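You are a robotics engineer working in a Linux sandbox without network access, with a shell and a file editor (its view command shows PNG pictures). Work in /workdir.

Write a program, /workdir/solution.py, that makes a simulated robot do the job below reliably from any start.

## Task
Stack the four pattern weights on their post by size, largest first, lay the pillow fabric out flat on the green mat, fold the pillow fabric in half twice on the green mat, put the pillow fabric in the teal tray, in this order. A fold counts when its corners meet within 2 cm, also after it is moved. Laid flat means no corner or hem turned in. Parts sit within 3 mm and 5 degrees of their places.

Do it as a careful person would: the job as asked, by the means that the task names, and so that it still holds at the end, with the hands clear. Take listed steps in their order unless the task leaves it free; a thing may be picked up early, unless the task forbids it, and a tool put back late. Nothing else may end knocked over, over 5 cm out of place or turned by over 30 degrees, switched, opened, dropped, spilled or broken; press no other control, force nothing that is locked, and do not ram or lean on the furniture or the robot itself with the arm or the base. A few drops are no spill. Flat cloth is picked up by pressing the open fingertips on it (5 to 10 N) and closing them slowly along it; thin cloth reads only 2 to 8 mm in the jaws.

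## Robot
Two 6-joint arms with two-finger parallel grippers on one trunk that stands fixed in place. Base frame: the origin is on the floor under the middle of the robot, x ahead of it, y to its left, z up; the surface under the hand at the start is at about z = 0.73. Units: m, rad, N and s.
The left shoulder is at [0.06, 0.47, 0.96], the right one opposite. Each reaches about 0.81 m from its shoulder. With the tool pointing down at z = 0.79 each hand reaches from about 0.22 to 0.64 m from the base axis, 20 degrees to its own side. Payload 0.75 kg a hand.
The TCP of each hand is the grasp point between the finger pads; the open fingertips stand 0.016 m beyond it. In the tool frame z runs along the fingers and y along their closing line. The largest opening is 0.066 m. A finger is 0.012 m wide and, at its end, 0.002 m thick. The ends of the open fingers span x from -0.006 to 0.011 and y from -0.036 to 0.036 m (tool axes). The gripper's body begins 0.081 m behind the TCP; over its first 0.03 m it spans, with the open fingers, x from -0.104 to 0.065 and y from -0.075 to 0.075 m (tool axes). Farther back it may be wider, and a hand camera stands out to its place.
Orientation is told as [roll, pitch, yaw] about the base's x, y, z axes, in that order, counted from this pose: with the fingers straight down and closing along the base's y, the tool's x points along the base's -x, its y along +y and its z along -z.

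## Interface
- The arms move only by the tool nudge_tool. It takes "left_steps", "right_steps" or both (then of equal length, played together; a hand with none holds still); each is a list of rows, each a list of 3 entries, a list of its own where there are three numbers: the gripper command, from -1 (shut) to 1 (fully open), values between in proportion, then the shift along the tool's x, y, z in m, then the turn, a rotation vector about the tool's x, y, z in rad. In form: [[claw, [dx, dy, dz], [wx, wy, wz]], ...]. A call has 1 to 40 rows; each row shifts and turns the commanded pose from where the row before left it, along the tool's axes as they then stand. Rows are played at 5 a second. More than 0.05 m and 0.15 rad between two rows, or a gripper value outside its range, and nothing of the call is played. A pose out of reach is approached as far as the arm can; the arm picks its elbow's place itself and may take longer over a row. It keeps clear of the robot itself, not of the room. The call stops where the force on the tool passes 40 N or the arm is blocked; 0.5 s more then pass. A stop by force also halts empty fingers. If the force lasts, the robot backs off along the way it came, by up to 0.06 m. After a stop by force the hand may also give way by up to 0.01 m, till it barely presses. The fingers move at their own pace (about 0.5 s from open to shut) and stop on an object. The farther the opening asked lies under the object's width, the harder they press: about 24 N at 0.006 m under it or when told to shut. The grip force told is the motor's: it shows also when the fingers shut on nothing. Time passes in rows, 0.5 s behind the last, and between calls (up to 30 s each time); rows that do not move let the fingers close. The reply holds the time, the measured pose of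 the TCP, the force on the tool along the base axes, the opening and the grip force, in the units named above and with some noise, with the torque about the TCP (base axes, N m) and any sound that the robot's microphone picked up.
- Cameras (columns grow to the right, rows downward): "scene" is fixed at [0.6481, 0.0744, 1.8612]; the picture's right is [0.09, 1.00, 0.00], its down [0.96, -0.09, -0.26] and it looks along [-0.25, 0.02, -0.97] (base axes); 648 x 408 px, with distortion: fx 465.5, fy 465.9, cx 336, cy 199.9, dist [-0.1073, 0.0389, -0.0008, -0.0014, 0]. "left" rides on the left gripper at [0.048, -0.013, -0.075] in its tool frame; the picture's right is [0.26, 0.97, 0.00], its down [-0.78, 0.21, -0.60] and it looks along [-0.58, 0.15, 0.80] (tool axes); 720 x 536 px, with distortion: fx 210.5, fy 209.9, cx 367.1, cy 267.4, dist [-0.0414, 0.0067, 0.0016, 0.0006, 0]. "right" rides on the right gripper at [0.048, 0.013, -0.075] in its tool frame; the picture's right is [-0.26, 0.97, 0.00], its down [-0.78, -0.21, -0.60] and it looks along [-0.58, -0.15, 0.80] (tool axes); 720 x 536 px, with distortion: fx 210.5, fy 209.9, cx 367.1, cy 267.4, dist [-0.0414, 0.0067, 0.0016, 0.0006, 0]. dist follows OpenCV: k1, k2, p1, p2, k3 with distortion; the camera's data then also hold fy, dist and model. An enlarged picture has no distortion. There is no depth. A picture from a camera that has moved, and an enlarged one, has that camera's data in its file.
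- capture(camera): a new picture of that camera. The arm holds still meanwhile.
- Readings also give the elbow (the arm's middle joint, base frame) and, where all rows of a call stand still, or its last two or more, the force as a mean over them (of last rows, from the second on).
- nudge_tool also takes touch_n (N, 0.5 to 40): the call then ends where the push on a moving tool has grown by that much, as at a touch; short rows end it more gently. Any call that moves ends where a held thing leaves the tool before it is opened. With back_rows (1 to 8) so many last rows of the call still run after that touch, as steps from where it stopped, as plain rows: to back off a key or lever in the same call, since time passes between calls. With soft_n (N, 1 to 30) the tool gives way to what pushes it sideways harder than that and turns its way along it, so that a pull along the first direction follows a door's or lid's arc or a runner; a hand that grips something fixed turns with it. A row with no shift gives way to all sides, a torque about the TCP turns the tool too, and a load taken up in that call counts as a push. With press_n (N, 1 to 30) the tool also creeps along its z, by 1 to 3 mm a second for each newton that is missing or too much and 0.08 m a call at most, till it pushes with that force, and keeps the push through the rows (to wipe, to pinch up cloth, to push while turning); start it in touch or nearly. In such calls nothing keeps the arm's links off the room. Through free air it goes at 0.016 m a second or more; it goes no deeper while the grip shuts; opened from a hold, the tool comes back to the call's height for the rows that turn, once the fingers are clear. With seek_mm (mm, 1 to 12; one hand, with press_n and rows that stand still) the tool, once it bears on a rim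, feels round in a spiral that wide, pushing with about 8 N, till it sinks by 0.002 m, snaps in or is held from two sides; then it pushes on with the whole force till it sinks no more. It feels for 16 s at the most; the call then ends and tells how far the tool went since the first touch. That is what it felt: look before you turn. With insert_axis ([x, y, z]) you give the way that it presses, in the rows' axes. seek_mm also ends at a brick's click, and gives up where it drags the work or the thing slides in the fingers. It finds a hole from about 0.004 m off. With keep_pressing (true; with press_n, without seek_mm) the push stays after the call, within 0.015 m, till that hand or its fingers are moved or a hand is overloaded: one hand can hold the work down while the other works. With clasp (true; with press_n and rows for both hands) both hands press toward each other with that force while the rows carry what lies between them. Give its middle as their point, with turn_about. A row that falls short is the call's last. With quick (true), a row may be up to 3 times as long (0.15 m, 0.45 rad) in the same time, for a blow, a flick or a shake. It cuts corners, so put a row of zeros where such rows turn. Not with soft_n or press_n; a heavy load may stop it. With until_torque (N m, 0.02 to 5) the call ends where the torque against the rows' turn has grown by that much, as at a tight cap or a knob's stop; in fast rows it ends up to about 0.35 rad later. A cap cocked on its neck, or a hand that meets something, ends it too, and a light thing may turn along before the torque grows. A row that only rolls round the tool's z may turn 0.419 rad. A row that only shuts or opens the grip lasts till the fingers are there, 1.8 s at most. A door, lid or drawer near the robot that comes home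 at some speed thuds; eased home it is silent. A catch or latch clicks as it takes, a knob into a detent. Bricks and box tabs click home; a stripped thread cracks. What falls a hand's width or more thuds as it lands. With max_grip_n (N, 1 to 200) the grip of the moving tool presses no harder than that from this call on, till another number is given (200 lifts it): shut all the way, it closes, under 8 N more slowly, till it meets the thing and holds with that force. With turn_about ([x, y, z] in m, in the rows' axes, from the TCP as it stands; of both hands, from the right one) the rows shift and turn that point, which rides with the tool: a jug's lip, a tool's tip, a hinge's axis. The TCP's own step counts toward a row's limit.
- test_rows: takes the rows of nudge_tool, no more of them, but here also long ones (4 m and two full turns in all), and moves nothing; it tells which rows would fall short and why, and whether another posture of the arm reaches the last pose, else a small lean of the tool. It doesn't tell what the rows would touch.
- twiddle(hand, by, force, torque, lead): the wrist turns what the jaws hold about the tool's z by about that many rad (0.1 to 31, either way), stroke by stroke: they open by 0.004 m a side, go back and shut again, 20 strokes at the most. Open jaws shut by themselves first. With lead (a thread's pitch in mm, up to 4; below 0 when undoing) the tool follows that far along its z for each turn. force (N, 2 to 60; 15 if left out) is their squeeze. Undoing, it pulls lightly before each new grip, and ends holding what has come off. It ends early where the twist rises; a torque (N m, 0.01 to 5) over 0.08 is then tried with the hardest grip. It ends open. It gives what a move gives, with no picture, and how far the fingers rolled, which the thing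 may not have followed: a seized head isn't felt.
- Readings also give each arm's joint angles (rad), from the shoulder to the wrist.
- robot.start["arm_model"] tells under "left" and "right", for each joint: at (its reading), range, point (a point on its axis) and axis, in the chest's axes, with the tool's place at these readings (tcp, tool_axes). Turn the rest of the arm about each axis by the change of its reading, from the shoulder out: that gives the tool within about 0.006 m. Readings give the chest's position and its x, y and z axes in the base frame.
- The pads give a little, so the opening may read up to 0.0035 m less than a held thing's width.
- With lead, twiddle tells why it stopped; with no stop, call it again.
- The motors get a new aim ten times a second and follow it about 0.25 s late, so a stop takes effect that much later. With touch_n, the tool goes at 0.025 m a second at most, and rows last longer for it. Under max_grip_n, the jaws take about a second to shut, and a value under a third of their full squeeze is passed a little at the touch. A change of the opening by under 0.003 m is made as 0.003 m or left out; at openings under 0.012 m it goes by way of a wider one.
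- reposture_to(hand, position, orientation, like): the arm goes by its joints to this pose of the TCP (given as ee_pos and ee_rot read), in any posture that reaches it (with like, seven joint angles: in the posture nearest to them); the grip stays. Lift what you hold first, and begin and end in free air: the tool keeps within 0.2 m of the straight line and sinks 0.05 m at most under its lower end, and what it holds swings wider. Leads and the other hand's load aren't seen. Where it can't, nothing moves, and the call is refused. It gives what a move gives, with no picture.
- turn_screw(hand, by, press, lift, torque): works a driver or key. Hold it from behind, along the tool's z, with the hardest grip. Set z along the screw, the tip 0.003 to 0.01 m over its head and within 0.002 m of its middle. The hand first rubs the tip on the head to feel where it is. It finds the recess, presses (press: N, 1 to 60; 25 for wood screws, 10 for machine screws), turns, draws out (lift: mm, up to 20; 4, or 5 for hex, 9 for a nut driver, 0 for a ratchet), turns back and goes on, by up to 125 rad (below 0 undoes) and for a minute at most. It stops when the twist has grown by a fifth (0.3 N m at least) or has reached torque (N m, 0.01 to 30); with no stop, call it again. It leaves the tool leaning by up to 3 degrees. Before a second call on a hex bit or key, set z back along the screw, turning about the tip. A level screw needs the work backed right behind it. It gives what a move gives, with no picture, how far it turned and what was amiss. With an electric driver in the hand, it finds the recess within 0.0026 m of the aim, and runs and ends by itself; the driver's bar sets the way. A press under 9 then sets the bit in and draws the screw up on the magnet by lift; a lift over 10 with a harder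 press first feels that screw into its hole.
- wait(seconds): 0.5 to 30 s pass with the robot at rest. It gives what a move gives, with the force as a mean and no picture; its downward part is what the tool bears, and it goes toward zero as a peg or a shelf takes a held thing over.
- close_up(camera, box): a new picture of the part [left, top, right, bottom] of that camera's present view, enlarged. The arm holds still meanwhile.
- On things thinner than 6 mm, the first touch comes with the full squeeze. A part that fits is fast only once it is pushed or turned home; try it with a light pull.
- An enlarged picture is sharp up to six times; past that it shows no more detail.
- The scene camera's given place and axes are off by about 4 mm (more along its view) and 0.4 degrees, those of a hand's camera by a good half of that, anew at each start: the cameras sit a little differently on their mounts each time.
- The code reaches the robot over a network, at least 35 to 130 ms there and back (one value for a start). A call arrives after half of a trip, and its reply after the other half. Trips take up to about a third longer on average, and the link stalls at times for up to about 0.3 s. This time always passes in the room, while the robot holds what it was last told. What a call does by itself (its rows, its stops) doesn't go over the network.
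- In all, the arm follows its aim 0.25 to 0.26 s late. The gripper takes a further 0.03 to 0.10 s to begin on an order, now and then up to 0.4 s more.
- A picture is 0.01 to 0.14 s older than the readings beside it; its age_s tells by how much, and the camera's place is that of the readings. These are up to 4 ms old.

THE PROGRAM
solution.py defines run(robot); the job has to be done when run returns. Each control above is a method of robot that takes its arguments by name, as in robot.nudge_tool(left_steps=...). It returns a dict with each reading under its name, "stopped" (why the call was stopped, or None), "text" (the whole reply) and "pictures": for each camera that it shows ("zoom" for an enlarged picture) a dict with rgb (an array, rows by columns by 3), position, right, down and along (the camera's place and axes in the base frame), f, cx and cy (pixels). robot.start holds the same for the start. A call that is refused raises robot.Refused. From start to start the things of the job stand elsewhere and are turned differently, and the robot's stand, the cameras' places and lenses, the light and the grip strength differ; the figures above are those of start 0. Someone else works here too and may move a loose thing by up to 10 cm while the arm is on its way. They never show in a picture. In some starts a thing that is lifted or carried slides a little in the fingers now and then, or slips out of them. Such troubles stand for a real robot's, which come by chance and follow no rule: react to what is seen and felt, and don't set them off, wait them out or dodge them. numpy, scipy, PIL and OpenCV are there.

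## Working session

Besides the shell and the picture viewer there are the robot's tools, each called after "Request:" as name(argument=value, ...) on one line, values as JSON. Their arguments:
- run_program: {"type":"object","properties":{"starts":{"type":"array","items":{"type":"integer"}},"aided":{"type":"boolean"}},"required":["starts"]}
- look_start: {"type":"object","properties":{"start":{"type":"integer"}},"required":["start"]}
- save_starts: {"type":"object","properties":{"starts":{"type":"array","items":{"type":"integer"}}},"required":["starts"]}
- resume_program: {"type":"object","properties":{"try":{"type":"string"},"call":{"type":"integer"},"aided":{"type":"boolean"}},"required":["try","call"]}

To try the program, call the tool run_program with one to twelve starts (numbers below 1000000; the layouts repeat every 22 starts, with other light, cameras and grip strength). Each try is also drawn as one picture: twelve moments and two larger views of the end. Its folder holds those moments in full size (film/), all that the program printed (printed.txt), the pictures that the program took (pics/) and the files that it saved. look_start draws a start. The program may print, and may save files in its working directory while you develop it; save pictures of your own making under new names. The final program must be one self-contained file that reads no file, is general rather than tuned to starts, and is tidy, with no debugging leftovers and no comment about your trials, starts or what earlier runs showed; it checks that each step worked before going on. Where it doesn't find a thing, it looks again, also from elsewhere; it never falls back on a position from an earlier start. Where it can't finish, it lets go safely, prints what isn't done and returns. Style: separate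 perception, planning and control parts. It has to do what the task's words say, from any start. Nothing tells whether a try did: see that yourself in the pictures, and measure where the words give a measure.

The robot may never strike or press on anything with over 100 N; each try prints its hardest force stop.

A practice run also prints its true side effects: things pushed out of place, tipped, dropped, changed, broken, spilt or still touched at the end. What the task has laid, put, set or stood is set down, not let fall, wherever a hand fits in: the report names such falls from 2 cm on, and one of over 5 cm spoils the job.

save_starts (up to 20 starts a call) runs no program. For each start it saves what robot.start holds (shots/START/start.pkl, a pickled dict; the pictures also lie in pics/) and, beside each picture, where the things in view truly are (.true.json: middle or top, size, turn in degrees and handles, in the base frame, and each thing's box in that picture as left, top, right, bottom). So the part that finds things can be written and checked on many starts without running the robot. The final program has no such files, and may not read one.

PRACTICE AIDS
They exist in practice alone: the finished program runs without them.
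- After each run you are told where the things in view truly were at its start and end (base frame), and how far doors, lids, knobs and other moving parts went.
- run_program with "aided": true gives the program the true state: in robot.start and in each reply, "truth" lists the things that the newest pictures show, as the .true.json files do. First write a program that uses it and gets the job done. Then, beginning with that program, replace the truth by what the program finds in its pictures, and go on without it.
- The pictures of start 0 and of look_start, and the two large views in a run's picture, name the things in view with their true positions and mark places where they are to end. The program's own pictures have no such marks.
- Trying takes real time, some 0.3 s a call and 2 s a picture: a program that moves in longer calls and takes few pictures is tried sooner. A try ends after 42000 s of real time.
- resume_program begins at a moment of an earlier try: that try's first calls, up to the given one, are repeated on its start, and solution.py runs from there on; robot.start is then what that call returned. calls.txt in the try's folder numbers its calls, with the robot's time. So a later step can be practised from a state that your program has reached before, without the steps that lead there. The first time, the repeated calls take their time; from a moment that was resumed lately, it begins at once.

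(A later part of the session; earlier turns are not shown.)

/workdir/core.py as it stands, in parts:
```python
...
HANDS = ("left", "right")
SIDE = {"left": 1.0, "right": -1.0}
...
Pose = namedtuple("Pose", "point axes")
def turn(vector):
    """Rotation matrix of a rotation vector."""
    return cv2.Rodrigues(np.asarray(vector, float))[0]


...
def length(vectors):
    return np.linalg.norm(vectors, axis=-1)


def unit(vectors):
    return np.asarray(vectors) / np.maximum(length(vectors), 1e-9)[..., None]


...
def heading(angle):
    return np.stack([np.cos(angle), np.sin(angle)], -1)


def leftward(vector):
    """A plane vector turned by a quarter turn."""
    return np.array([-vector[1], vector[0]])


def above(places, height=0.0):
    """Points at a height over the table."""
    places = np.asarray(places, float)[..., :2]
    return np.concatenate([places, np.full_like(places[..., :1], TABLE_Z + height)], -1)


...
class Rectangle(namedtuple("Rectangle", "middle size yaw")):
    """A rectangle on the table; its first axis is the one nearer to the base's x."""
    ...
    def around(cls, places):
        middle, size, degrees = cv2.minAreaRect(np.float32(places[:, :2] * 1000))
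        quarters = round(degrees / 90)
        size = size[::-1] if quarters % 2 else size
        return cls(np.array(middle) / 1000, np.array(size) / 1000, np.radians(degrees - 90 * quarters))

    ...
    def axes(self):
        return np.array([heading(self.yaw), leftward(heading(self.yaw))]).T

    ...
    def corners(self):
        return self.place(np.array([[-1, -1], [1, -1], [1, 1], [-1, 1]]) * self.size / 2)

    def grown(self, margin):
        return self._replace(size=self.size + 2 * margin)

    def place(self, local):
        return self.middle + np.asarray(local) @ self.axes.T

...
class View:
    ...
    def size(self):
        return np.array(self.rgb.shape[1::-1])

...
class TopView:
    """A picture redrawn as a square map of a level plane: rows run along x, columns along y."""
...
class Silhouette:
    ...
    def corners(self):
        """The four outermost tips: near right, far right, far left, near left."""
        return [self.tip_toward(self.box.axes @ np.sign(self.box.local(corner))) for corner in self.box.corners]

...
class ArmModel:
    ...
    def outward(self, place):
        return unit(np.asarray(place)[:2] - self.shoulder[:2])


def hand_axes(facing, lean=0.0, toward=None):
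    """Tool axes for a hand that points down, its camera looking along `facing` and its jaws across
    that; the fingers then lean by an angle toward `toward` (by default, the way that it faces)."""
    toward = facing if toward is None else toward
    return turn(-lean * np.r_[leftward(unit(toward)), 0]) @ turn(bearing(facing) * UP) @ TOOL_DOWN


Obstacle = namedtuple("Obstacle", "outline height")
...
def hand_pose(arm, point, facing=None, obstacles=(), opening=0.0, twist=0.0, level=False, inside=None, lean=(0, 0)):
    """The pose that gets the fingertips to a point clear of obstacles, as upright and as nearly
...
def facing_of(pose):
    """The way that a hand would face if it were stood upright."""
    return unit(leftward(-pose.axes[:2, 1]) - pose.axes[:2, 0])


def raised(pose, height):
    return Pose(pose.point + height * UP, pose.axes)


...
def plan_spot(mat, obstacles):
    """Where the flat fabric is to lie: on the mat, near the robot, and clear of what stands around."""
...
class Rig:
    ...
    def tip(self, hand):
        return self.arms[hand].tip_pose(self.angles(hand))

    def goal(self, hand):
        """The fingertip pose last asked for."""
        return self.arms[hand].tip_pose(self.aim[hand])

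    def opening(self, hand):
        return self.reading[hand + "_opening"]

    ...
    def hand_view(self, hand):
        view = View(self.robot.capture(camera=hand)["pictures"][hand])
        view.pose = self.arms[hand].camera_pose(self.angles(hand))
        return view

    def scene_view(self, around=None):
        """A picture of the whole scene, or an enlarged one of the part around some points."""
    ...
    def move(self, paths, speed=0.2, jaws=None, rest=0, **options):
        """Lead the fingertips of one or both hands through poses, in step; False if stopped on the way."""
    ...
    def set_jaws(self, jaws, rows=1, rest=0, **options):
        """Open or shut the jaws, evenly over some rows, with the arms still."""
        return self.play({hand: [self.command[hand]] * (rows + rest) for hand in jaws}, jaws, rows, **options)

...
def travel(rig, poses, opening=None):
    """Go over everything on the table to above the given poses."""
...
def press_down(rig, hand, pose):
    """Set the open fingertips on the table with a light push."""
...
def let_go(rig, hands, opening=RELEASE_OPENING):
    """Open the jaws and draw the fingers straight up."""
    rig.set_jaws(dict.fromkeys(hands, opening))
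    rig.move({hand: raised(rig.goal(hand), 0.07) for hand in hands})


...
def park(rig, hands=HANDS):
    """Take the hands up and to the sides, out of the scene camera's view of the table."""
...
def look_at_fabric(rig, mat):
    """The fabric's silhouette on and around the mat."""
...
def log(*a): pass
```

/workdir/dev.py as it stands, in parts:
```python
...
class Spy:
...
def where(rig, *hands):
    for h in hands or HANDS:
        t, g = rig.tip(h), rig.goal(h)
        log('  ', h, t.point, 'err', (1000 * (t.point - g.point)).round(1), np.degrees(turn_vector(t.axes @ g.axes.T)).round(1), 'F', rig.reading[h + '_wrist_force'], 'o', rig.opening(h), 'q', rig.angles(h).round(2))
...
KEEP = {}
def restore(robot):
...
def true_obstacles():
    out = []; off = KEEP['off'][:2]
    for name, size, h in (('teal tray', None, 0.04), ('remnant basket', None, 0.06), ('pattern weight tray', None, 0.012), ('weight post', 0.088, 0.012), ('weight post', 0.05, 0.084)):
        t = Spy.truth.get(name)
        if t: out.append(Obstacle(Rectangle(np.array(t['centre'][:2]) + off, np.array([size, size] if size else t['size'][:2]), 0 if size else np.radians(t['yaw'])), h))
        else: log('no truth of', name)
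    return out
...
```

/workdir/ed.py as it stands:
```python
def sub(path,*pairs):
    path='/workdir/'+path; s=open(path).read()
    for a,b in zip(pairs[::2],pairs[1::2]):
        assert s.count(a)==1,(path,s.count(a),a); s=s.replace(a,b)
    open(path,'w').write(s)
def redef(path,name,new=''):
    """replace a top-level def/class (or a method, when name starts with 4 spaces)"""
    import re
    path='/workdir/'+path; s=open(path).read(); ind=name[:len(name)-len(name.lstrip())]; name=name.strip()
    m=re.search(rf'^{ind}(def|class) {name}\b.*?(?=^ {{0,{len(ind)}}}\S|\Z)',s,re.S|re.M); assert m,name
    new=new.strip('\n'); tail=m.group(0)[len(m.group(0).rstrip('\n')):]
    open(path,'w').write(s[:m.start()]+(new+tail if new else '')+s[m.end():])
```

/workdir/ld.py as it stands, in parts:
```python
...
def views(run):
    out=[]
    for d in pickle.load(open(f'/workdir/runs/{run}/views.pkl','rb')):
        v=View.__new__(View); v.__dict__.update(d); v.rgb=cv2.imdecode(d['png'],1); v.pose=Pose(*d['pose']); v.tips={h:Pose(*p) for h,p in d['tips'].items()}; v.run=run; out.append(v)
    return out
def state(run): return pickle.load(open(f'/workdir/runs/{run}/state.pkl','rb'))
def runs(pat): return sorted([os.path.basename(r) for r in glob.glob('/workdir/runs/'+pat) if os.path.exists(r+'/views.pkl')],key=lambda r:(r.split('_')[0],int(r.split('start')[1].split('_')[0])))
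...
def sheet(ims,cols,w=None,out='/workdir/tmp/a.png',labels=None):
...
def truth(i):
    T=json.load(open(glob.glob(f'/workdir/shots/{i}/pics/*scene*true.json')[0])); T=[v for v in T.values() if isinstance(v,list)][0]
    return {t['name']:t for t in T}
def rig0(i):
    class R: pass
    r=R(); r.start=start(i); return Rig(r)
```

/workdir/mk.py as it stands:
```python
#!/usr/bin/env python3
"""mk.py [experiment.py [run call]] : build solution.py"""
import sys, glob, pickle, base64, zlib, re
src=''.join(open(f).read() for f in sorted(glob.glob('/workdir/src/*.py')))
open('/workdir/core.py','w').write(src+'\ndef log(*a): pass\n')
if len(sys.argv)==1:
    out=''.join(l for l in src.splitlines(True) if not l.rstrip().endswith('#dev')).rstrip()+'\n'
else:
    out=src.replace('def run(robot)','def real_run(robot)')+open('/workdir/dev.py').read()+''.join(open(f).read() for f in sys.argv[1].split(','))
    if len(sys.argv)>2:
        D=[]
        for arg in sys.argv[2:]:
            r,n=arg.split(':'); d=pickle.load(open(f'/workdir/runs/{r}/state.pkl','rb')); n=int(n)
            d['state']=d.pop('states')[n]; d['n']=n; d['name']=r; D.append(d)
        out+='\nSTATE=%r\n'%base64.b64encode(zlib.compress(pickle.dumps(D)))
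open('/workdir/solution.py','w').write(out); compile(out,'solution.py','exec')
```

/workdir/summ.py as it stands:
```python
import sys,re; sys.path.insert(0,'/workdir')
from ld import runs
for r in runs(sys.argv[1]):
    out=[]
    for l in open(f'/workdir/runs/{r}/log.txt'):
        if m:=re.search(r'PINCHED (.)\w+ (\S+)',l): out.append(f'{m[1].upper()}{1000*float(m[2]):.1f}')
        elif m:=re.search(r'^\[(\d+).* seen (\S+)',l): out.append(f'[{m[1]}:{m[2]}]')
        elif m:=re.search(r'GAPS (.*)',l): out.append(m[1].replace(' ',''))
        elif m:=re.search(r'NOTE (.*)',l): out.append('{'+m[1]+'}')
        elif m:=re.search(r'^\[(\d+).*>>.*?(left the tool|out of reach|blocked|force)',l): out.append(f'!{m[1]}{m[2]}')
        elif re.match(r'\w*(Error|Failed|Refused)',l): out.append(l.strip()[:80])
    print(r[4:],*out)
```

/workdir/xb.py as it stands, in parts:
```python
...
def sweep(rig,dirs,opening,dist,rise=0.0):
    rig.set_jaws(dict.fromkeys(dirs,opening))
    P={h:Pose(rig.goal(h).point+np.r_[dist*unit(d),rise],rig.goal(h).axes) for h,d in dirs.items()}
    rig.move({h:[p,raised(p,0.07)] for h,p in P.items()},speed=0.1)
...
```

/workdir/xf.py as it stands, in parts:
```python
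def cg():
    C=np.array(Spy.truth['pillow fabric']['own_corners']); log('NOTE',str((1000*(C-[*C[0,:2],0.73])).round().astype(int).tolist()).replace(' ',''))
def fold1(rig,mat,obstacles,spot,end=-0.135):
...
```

View /workdir/tmp/a.png

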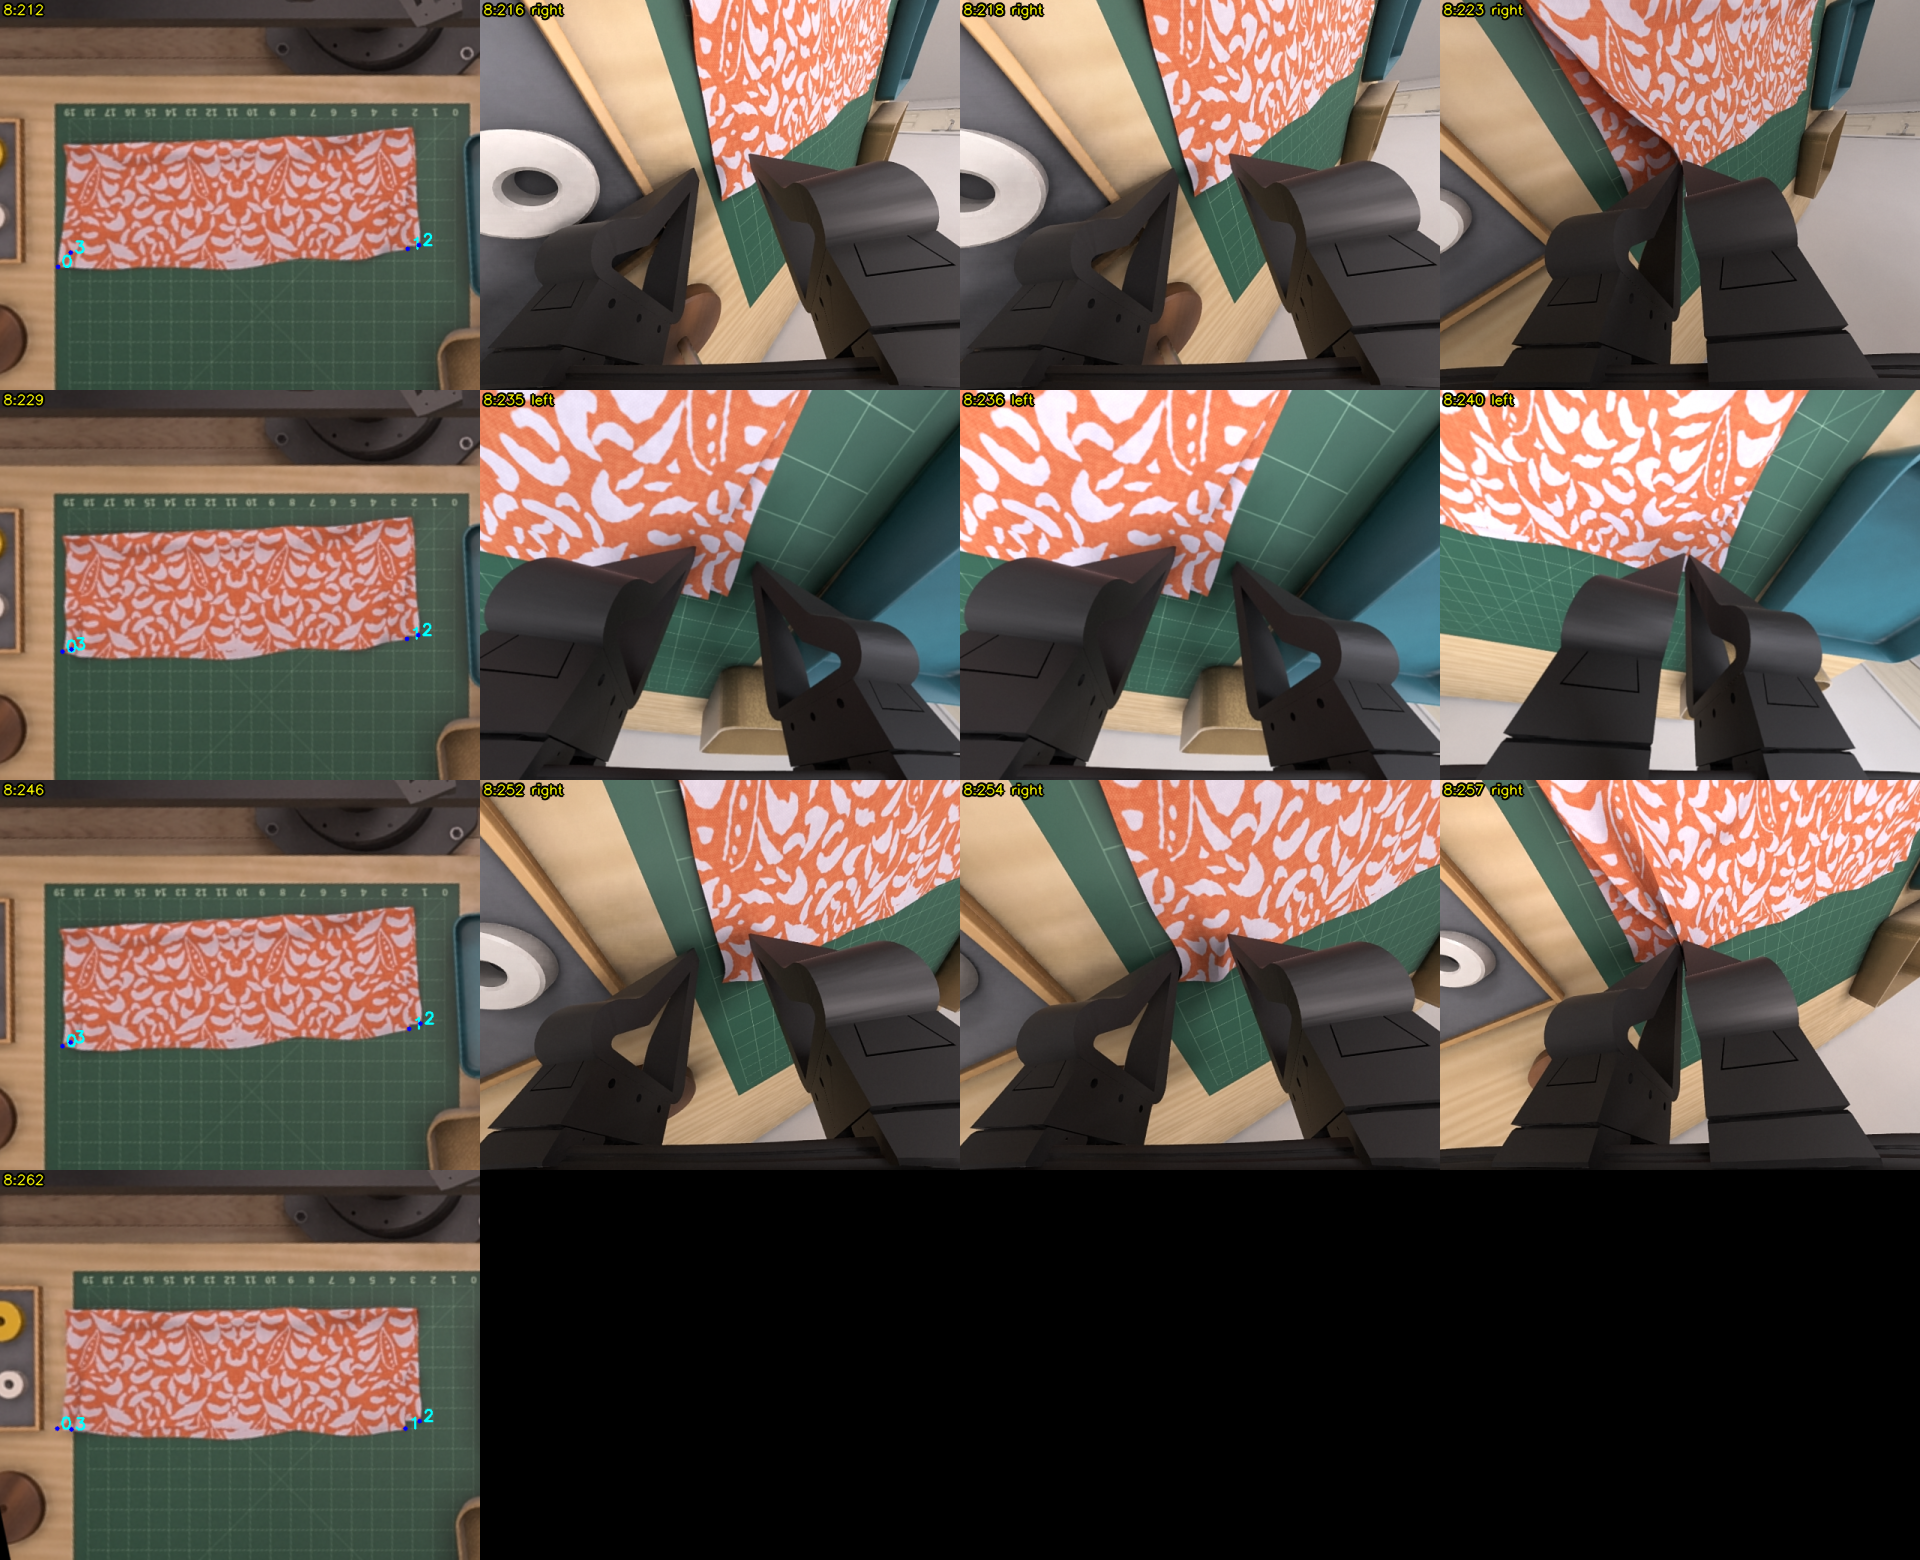

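```bash
cd /workdir; cat >> xf.py <<'E'
def scoop2(rig,h,edge,inward,obstacles,opening=0.045,outside=0.008,tilt=0.07,lean=0.0,ask=0.0,share=1.0):
    arm=rig.arms[h]; facing=leftward(inward)*np.sign(leftward(inward)@arm.outward(edge))
    a=edge+(opening/2-outside)*inward
    P,c=hand_pose(arm,above(a),facing,obstacles,opening,0.0,level=True,lean=lean*facing); log('scoop',h,c,np.degrees(np.arccos(-P.axes[2,2])))
    A=turn(-tilt*np.r_[leftward(inward),0])@P.axes
    P=Pose(above(a,0.001+0.004*abs(P.axes[2,0])+tilt*opening/2),A)
    travel(rig,{h:P},opening); press_down(rig,h,P); rig.hand_view(h); G=rig.goal(h)
    E=Pose(G.point+np.r_[share*opening/2*inward,-tilt*opening/2],A)
    rig.move({h:E},speed=length(E.point-G.point)/1.6,jaws={h:0.002}); where(rig,h)
    if ask<0.002: rig.set_jaws({h:ask})
    log('PINCHED',h,rig.opening(h)); rig.move({h:raised(E,0.025)}); rig.hand_view(h); cg()
E
cat > tmp/t2.py <<'E'
import sys; sys.path.insert(0,'/workdir')
from ld import *
rig=rig0(8); st=state('018_start8')
for h in HANDS: rig.arms[h].errors=st['errors'][h]
for h,p in (('right',(0.30,0.14)),('right',(0.30,0.18)),('right',(0.32,0.14)),('left',(0.43,0.14)),('left',(0.43,-0.04))):
  for f in (0,0.4,0.8,1.2,1.57):
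    P,c=hand_pose(rig.arms[h],above(p),heading(-SIDE[h]*f),level=True,opening=0.05); print(h,p,f,round(c,2),np.degrees(np.arccos(-P.axes[2,2])).round())
E
python3 tmp/t2.py
```

```text
right (0.3, 0.14) 0 62.37 28.0
right (0.3, 0.14) 0.4 0.36 34.0
right (0.3, 0.14) 0.8 0.13 21.0
right (0.3, 0.14) 1.2 0.13 21.0
right (0.3, 0.14) 1.57 0.13 21.0
right (0.3, 0.18) 0 101.47 28.0
right (0.3, 0.18) 0.4 52.59 45.0
right (0.3, 0.18) 0.8 0.44 38.0
right (0.3, 0.18) 1.2 0.36 34.0
right (0.3, 0.18) 1.57 0.44 38.0
right (0.32, 0.14) 0 67.07 31.0
right (0.32, 0.14) 0.4 0.52 41.0
right (0.32, 0.14) 0.8 0.18 24.0
right (0.32, 0.14) 1.2 0.13 21.0
right (0.32, 0.14) 1.57 0.18 24.0
left (0.43, 0.14) 0 0.0 0.0
left (0.43, 0.14) 0.4 0.0 0.0
left (0.43, 0.14) 0.8 0.0 0.0
left (0.43, 0.14) 1.2 0.0 0.0
left (0.43, 0.14) 1.57 0.0 0.0
left (0.43, -0.04) 0 0.18 24.0
left (0.43, -0.04) 0.4 0.09 17.0
left (0.43, -0.04) 0.8 0.06 14.0
left (0.43, -0.04) 1.2 0.06 14.0
left (0.43, -0.04) 1.57 0.09 17.0
```

```bash
cd /workdir; cat >> xf.py <<'E'
def transfer(rig,mat,seen,obstacles):
    h='left'; arm=rig.arms[h]; b=seen.box; ahead,across=b.axes.T
    edge=seen.rim[np.argmin(length(seen.rim-b.place((0,b.size[1]/2))))]
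    scoop2(rig,h,edge,-across,obstacles,0.05); A=hand_axes(ahead); cg()
    T=obstacles[0].outline; ta,tc=T.axes.T
    rig.move({h:Pose(above(edge,0.08),A)}); rig.hand_view(h)
    rig.move({h:Pose(above(edge,0.27),A)}); rig.hand_view(h); rig.hand_view('right'); cg()
    end=T.place((0,0.095))
    rig.move({h:[Pose(above(end-0.19*tc,0.27),hand_axes(ta))]},rest=3)
    rig.move({h:[Pose(above(end-s*tc,l),hand_axes(ta,0.5*(1-s/0.19),tc)) for s,l in ((0.19,0.21),(0.14,0.16),(0.02,0.04),(0,0.02))]}); cg(); rig.hand_view(h)
    let_go(rig,[h],0.025); park(rig); rig.scene_view(above(T.grown(0.05).corners)); cg()
E
cat > e16.py <<'E'
def main(robot):
    rig,mat=restore(robot); rig.scene_view(); obstacles=true_obstacles(); spot=plan_spot(mat,obstacles)
    seen=fold1(rig,mat,obstacles,spot); h='left'; arm=rig.arms[h]; b=seen.box; ahead,across=b.axes.T
    c=seen.corners(); edge=(c[2].place+c[3].place)/2; edge=seen.rim[np.argmin(length(seen.rim-edge))]
    scoop2(rig,h,edge,-across,obstacles)
    rig.move({h:hand_pose(arm,above(edge,0.2),ahead)[0]}); rig.hand_view(h); rig.hand_view('right'); cg(); seen=look_at_fabric(rig,mat)
    far=seen.rim[np.argmin(seen.rim@across)]; end=edge+((far-edge)@across+0.025)*across
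    rig.move({h:[hand_pose(arm,above(end+s*across,l),ahead)[0] for s,l in ((0.08,0.11),(0.02,0.035),(0,0.012))]}); rig.hand_view(h); cg()
    sweep(rig,{h:-across},0.03,0.02); park(rig); seen=look_at_fabric(rig,mat); cg()
    transfer(rig,mat,seen,obstacles)
E
./mk.py xb.py,xf.py,e16.py 018_start16:206 018_start8:190
```

```text
(no output)
```

Request:
resume_program(try="018_start8", call=190, aided=true)

```text
start 8: the program ran to its end; ended at 324 s after 63 calls; force stops 0; side effects: none; picture: runs/021_start8/film.png
truly, at the start (base frame, m): weight post middle [0.56, -0.364, 0.772], turned -36.0 degrees; large pattern weight middle [0.422, -0.431, 0.744], turned -90.0 degrees; medium pattern weight middle [0.329, -0.364, 0.744], turned -90.0 degrees; small pattern weight middle [0.329, -0.442, 0.744], turned -90.0 degrees; tiny pattern weight middle [0.407, -0.353, 0.744], turned -172.0 degrees; pillow fabric middle [0.647, 0.311, 0.753], its own corners [[0.718, 0.412, 0.745], [0.546, 0.39, 0.739], [0.56, 0.217, 0.739], [0.761, 0.244, 0.747]], 28% lying open; green mat top [0.475, -0.025, 0.73], turned 90.0 degrees; fabric tray top [0.398, 0.363, 0.734], turned -87.0 degrees; pattern weight tray middle [0.375, -0.401, 0.736], turned -90.0 degrees
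truly, at the end (base frame, m): weight post middle [0.56, -0.364, 0.772], turned -36.0 degrees; large pattern weight middle [0.422, -0.431, 0.744], turned -90.0 degrees; medium pattern weight middle [0.329, -0.364, 0.744], turned -90.0 degrees; small pattern weight middle [0.329, -0.442, 0.744], turned -90.0 degrees; tiny pattern weight middle [0.407, -0.353, 0.744], turned -172.0 degrees; pillow fabric middle [0.421, 0.358, 0.741], its own corners [[0.325, 0.262, 0.735], [0.327, 0.272, 0.746], [0.324, 0.286, 0.75], [0.377, 0.284, 0.735]], 24% lying open; green mat top [0.475, -0.025, 0.73], turned 90.0 degrees; fabric tray top [0.41, 0.364, 0.734], turned -87.0 degrees; teal tray middle [0.41, 0.364, 0.75], turned -87.0 degrees; pattern weight tray middle [0.375, -0.401, 0.736], turned -90.0 degrees
```

```bash
cd /workdir; python3 summ.py '021*'; grep -E 'STOP|extra|  (left|right) ' runs/021*/log.txt | cut -c1-120 | tail -12; R=0.24 python3 pick.py 021 5 8:211-300
```

```text
start8 [192:0.1345] !196left the tool R2.5 L2.3 [211:0.069] [434,27,433,40,458,410] {[[0,0,1],[-22,434,2],[-36,457,5],[-32,24,1]]} L2.3 {[[0,0,1],[-24,427,23],[-46,444,22],[-33,24,1]]} {[[0,0,1],[-32,339,180],[-55,346,199],[-32,23,1]]} [225:0.0317] {[[0,0,1],[-36,60,49],[-45,71,7],[-34,27,1]]} [231:0.0357] {[[0,0,4],[2,8,9],[-23,-4,15],[-34,27,1]]} L3.0 {[[0,0,4],[3,9,8],[-22,-1,17],[-32,29,1]]} {[[0,0,4],[3,9,8],[-22,-1,17],[-32,29,1]]} {[[0,0,77],[-8,-14,88],[-21,-14,84],[-22,48,96]]} {[[0,0,5],[2,10,16],[-1,25,20],[51,23,5]]} {[[0,0,5],[2,10,16],[-1,24,20],[52,22,5]]}
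[200 261s 29r]    left [0.4507 0.15   0.7314] err [5.7 1.7 2.4] [ 0.4 -0.2  0.4] F [-5.2, 4.1, 16.4] o 0.0504 q [ 0.71  
[201 262s 32r]    left [0.4511 0.1495 0.7315] err [ 6.1  1.2 -0.5] [ 0.2 -0.3  0.1] F [2.6, -2.2, 7.3] o 0.0501 q [ 0.71
[205 271s 59r]    left [0.3231 0.1492 0.7334] err [ 2.9 -0.6 -6.6] [0.3 0.  0.3] F [1.1, 0.2, 1.7] o 0.0023 q [ 0.9   0.
[205 271s 59r]    right [ 0.3343 -0.2458  0.739 ] err [-1.8  0.7 -1. ] [ 0.  -0.1 -0. ] F [-1.0, 0.4, 1.2] o 0.0025 q [ 
[214 281s 74r]    left [0.3758 0.1623 0.7313] err [1.3 1.  0.7] [0.6 0.2 0.1] F [-9.9, 8.5, 23.4] o 0.0442 q [0.76 0.65 
[215 282s 76r]    left [0.3756 0.1625 0.7312] err [ 1.1  1.2 -5.2] [0.7 0.2 0.2] F [0.6, -0.4, 5.4] o 0.0437 q [0.76 0.6
[216 282s 80r]    left [0.3759 0.1624 0.7313] err [ 1.4  1.1 -3.6] [0.6 0.1 0.6] F [-4.4, 5.1, 11.8] o 0.0439 q [0.76 0.
[218 285s 98r]    left [0.3851 0.1377 0.7317] err [ 9.7 -1.2 -1.7] [-0.1 -0.5  0.6] F [-3.7, 4.0, 7.8] o 0.003 q [0.79 0
[234 303s 172r]    left [0.4025 0.0595 0.7318] err [4.4 2.5 1. ] [0.8 0.1 0.5] F [-11.7, 13.4, 21.4] o 0.0513 q [0.87 0.
[235 304s 176r]    left [0.4024 0.0589 0.7315] err [ 4.3  1.8 -4.2] [0.7 0.2 0.3] F [-1.4, 2.1, 3.2] o 0.0501 q [0.87 0.
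[236 305s 179r]    left [0.4034 0.0579 0.7318] err [ 5.3  0.9 -1.6] [ 0.3 -0.1  0.2] F [-2.8, 3.6, 11.3] o 0.0506 q [0.8
[238 308s 199r]    left [0.4111 0.0304 0.7329] err [11.4 -1.7  1.3] [-0.5 -0.7  0.7] F [-1.4, 4.1, 10.8] o 0.0037 q [0.8
```

View /workdir/tmp/a.png

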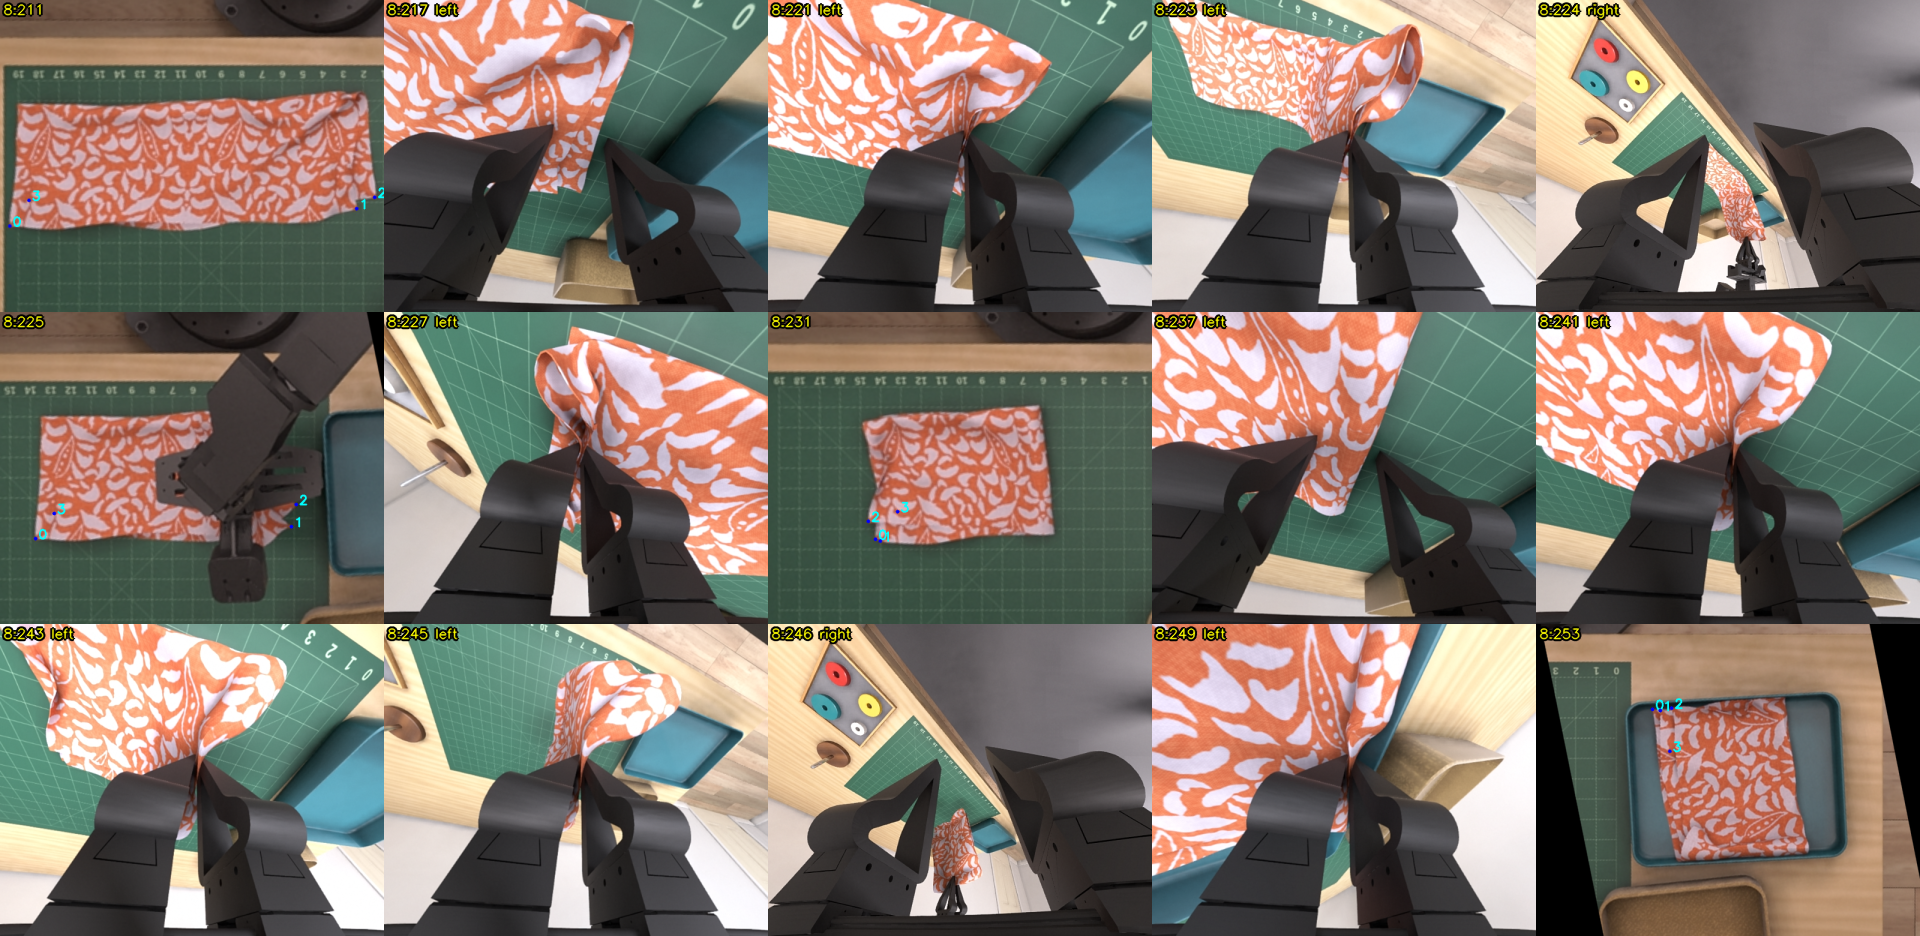

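```bash
cd /workdir; python3 - <<'E'
from ed import *
sub('dev.py',"out.append(Obstacle(Rectangle(np.array(t['centre'][:2]) + off, np.array([size, size] if size else t['size'][:2]), 0 if size else np.radians(t['yaw'])), h))","out.append(Obstacle(Rectangle.around(Rectangle(np.array(t['centre'][:2]) + off, np.array([size, size] if size else t['size'][:2]), 0 if size else np.radians(t['yaw'])).corners), h))")
E
cat > e17.py <<'E'
def TC(): return np.array(Spy.truth['pillow fabric']['own_corners'])[:,:2]+KEEP['off'][:2]
def main(robot):
    rig,mat=restore(robot); rig.scene_view(); obstacles=true_obstacles(); spot=plan_spot(mat,obstacles)
    seen=look_at_fabric(rig,mat); c=[t.place for t in seen.corners()]; ahead,across=seen.box.axes.T
    sh={}
    for h,s,o in (('right',0.16,0.045),('left',0.84,0.034)):
        edge=c[0]+s*(c[3]-c[0]); edge=seen.rim[np.argmin(length(seen.rim-edge))]
        scoop2(rig,h,edge,ahead,obstacles,o,tilt=0.04,ask=0.002); sh[h]=(rig.tip(h).point[:2]-c[0])@unit(c[3]-c[0])/length(c[3]-c[0])
    log('NOTE',sh)
    rig.move({h:Pose(above([0.305,rig.goal(h).point[1]],0.15),rig.goal(h).axes) for h in HANDS}); [rig.hand_view(h) for h in HANDS]; look_at_fabric(rig,mat); C=TC()
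    end={h:C[0]+sh[h]*(C[1]-C[0])-0.025*ahead for h in HANDS}
    rig.move({h:[hand_pose(rig.arms[h],above(end[h]-s*ahead,l),facing_of(rig.goal(h)))[0] for s,l in ((0.06,0.085),(0.015,0.03),(0,0.01))] for h in HANDS}); [rig.hand_view(h) for h in HANDS]; cg()
    sweep(rig,dict.fromkeys(HANDS,ahead),0.03,0.03); park(rig); seen=look_at_fabric(rig,mat); cg(); log('NOTE moved',(TC()-C)[:2].round(3).tolist())
    h='left'; arm=rig.arms[h]; b=seen.box; ahead,across=b.axes.T
    c=seen.corners(); edge=(c[2].place+c[3].place)/2; edge=seen.rim[np.argmin(length(seen.rim-edge))]; C=TC()
    scoop2(rig,h,edge,-across,obstacles); dx=((C[1]+C[2])/2-rig.tip(h).point[:2])@ahead
    rig.move({h:hand_pose(arm,above(edge,0.21),ahead)[0]}); rig.hand_view(h); C=TC()
    end=(C[0]+C[3])/2-dx*ahead+0.025*across
    rig.move({h:[hand_pose(arm,above(end+s*across,l),ahead)[0] for s,l in ((0.08,0.11),(0.02,0.035),(0,0.012))]}); rig.hand_view(h); cg()
    sweep(rig,{h:-across},0.03,0.03); park(rig); seen=look_at_fabric(rig,mat); cg()
    transfer(rig,mat,seen,obstacles)
E
./mk.py xb.py,xf.py,e17.py 018_start16:206 018_start8:190
```

```text
(no output)
```

Request:
resume_program(try="018_start8", call=190, aided=true)

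```text
start 8: the program ran to its end; ended at 326 s after 67 calls; force stops 0; side effects: none; picture: runs/022_start8/film.png
truly, at the start (base frame, m): weight post middle [0.56, -0.364, 0.772], turned -36.0 degrees; large pattern weight middle [0.422, -0.431, 0.744], turned -90.0 degrees; medium pattern weight middle [0.329, -0.364, 0.744], turned -90.0 degrees; small pattern weight middle [0.329, -0.442, 0.744], turned -90.0 degrees; tiny pattern weight middle [0.407, -0.353, 0.744], turned -172.0 degrees; pillow fabric middle [0.647, 0.311, 0.753], its own corners [[0.718, 0.412, 0.745], [0.546, 0.39, 0.739], [0.56, 0.217, 0.739], [0.761, 0.244, 0.747]], 28% lying open; green mat top [0.475, -0.025, 0.73], turned 90.0 degrees; fabric tray top [0.398, 0.363, 0.734], turned -87.0 degrees; pattern weight tray middle [0.375, -0.401, 0.736], turned -90.0 degrees
truly, at the end (base frame, m): weight post middle [0.56, -0.364, 0.772], turned -36.0 degrees; large pattern weight middle [0.422, -0.431, 0.744], turned -90.0 degrees; medium pattern weight middle [0.329, -0.364, 0.744], turned -90.0 degrees; small pattern weight middle [0.329, -0.442, 0.744], turned -90.0 degrees; tiny pattern weight middle [0.407, -0.353, 0.744], turned -172.0 degrees; pillow fabric middle [0.398, 0.388, 0.744], its own corners [[0.489, 0.355, 0.737], [0.455, 0.275, 0.753], [0.465, 0.277, 0.735], [0.468, 0.295, 0.735]], 26% lying open; green mat top [0.475, -0.025, 0.73], turned 90.0 degrees; fabric tray top [0.398, 0.363, 0.734], turned -87.0 degrees; teal tray middle [0.398, 0.363, 0.75], turned -87.0 degrees; pattern weight tray middle [0.375, -0.401, 0.736], turned -90.0 degrees
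```

```bash
cd /workdir; python3 summ.py '022*'; R=0.24 python3 pick.py 022 6 8:193-300
```

```text
start8 [192:0.1345] R2.3 {[[0,0,3],[-13,435,2],[-320,437,1],[-304,28,16]]} !206left the tool L2.3 {[[0,0,3],[-17,436,2],[-321,406,12],[-306,29,18]]} {{'right': np.float64(0.15778601621229074), 'left': np.float64(0.8274824238199944)}} [214:0.0869] {[[0,0,4],[-23,436,4],[-18,412,27],[-79,21,4]]} [221:0.0687] {[[0,0,5],[-35,434,3],[-29,426,9],[-20,8,16]]} {moved [[0.024, -0.003], [-0.001, 0.0]]} L2.3 {[[0,0,5],[-62,423,3],[-42,416,6],[-20,7,16]]} {[[0,0,5],[-40,74,10],[-15,61,35],[-17,7,7]]} [237:0.0347] {[[0,0,4],[-45,65,30],[-10,-5,6],[-17,7,5]]} L11.0 {[[0,0,4],[-43,65,31],[-10,-5,6],[-16,8,5]]} {[[0,0,4],[-43,65,31],[-10,-5,6],[-16,8,5]]} {[[0,0,43],[-25,-82,75],[-6,-70,52],[1,-38,59]]} {[[0,0,7],[-35,-79,23],[-25,-77,5],[-22,-59,5]]} {[[0,0,7],[-34,-80,23],[-24,-78,5],[-21,-60,5]]}
```

View /workdir/tmp/a.png

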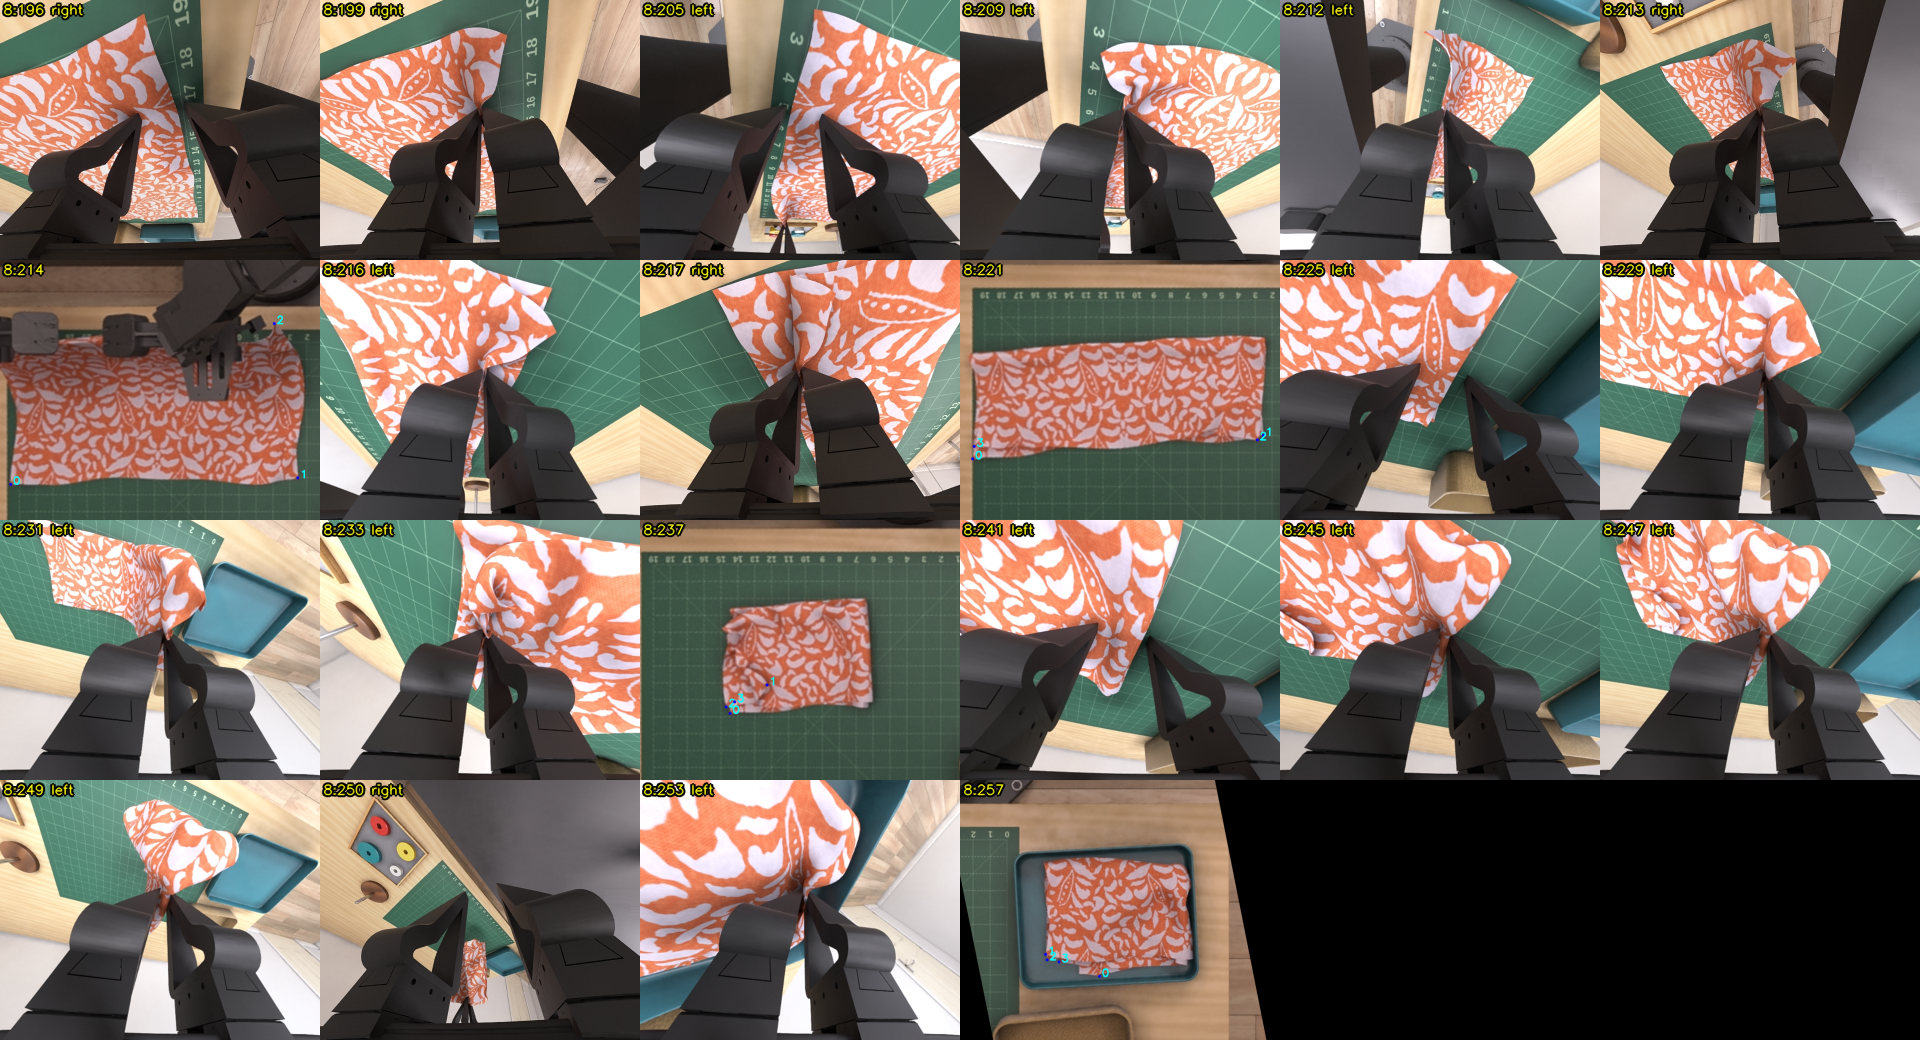

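```bash
cd /workdir; cat > tmp/v3.py <<'E'
import sys; sys.path.insert(0,'/workdir')
from ld import *
ims=[];lab=[]
for r in runs('018*'):
    for v in views(r):
        if v.n==38: ims.append(TopView(v,(0.55,0.4),0.3,0.002).rgb); lab.append(f'{r[9:]} {v.rgb.shape}')
for r in runs('006*'):
    for v in views(r):
        if v.n in (36,37): ims.append(TopView(v,(0.45,-0.35),0.22,0.001).rgb); lab.append(f'{r[9:]}:{v.n} {v.rgb.shape}')
sheet(ims,6,320,labels=lab)
E
python3 tmp/v3.py
```

```text
(no output)
```

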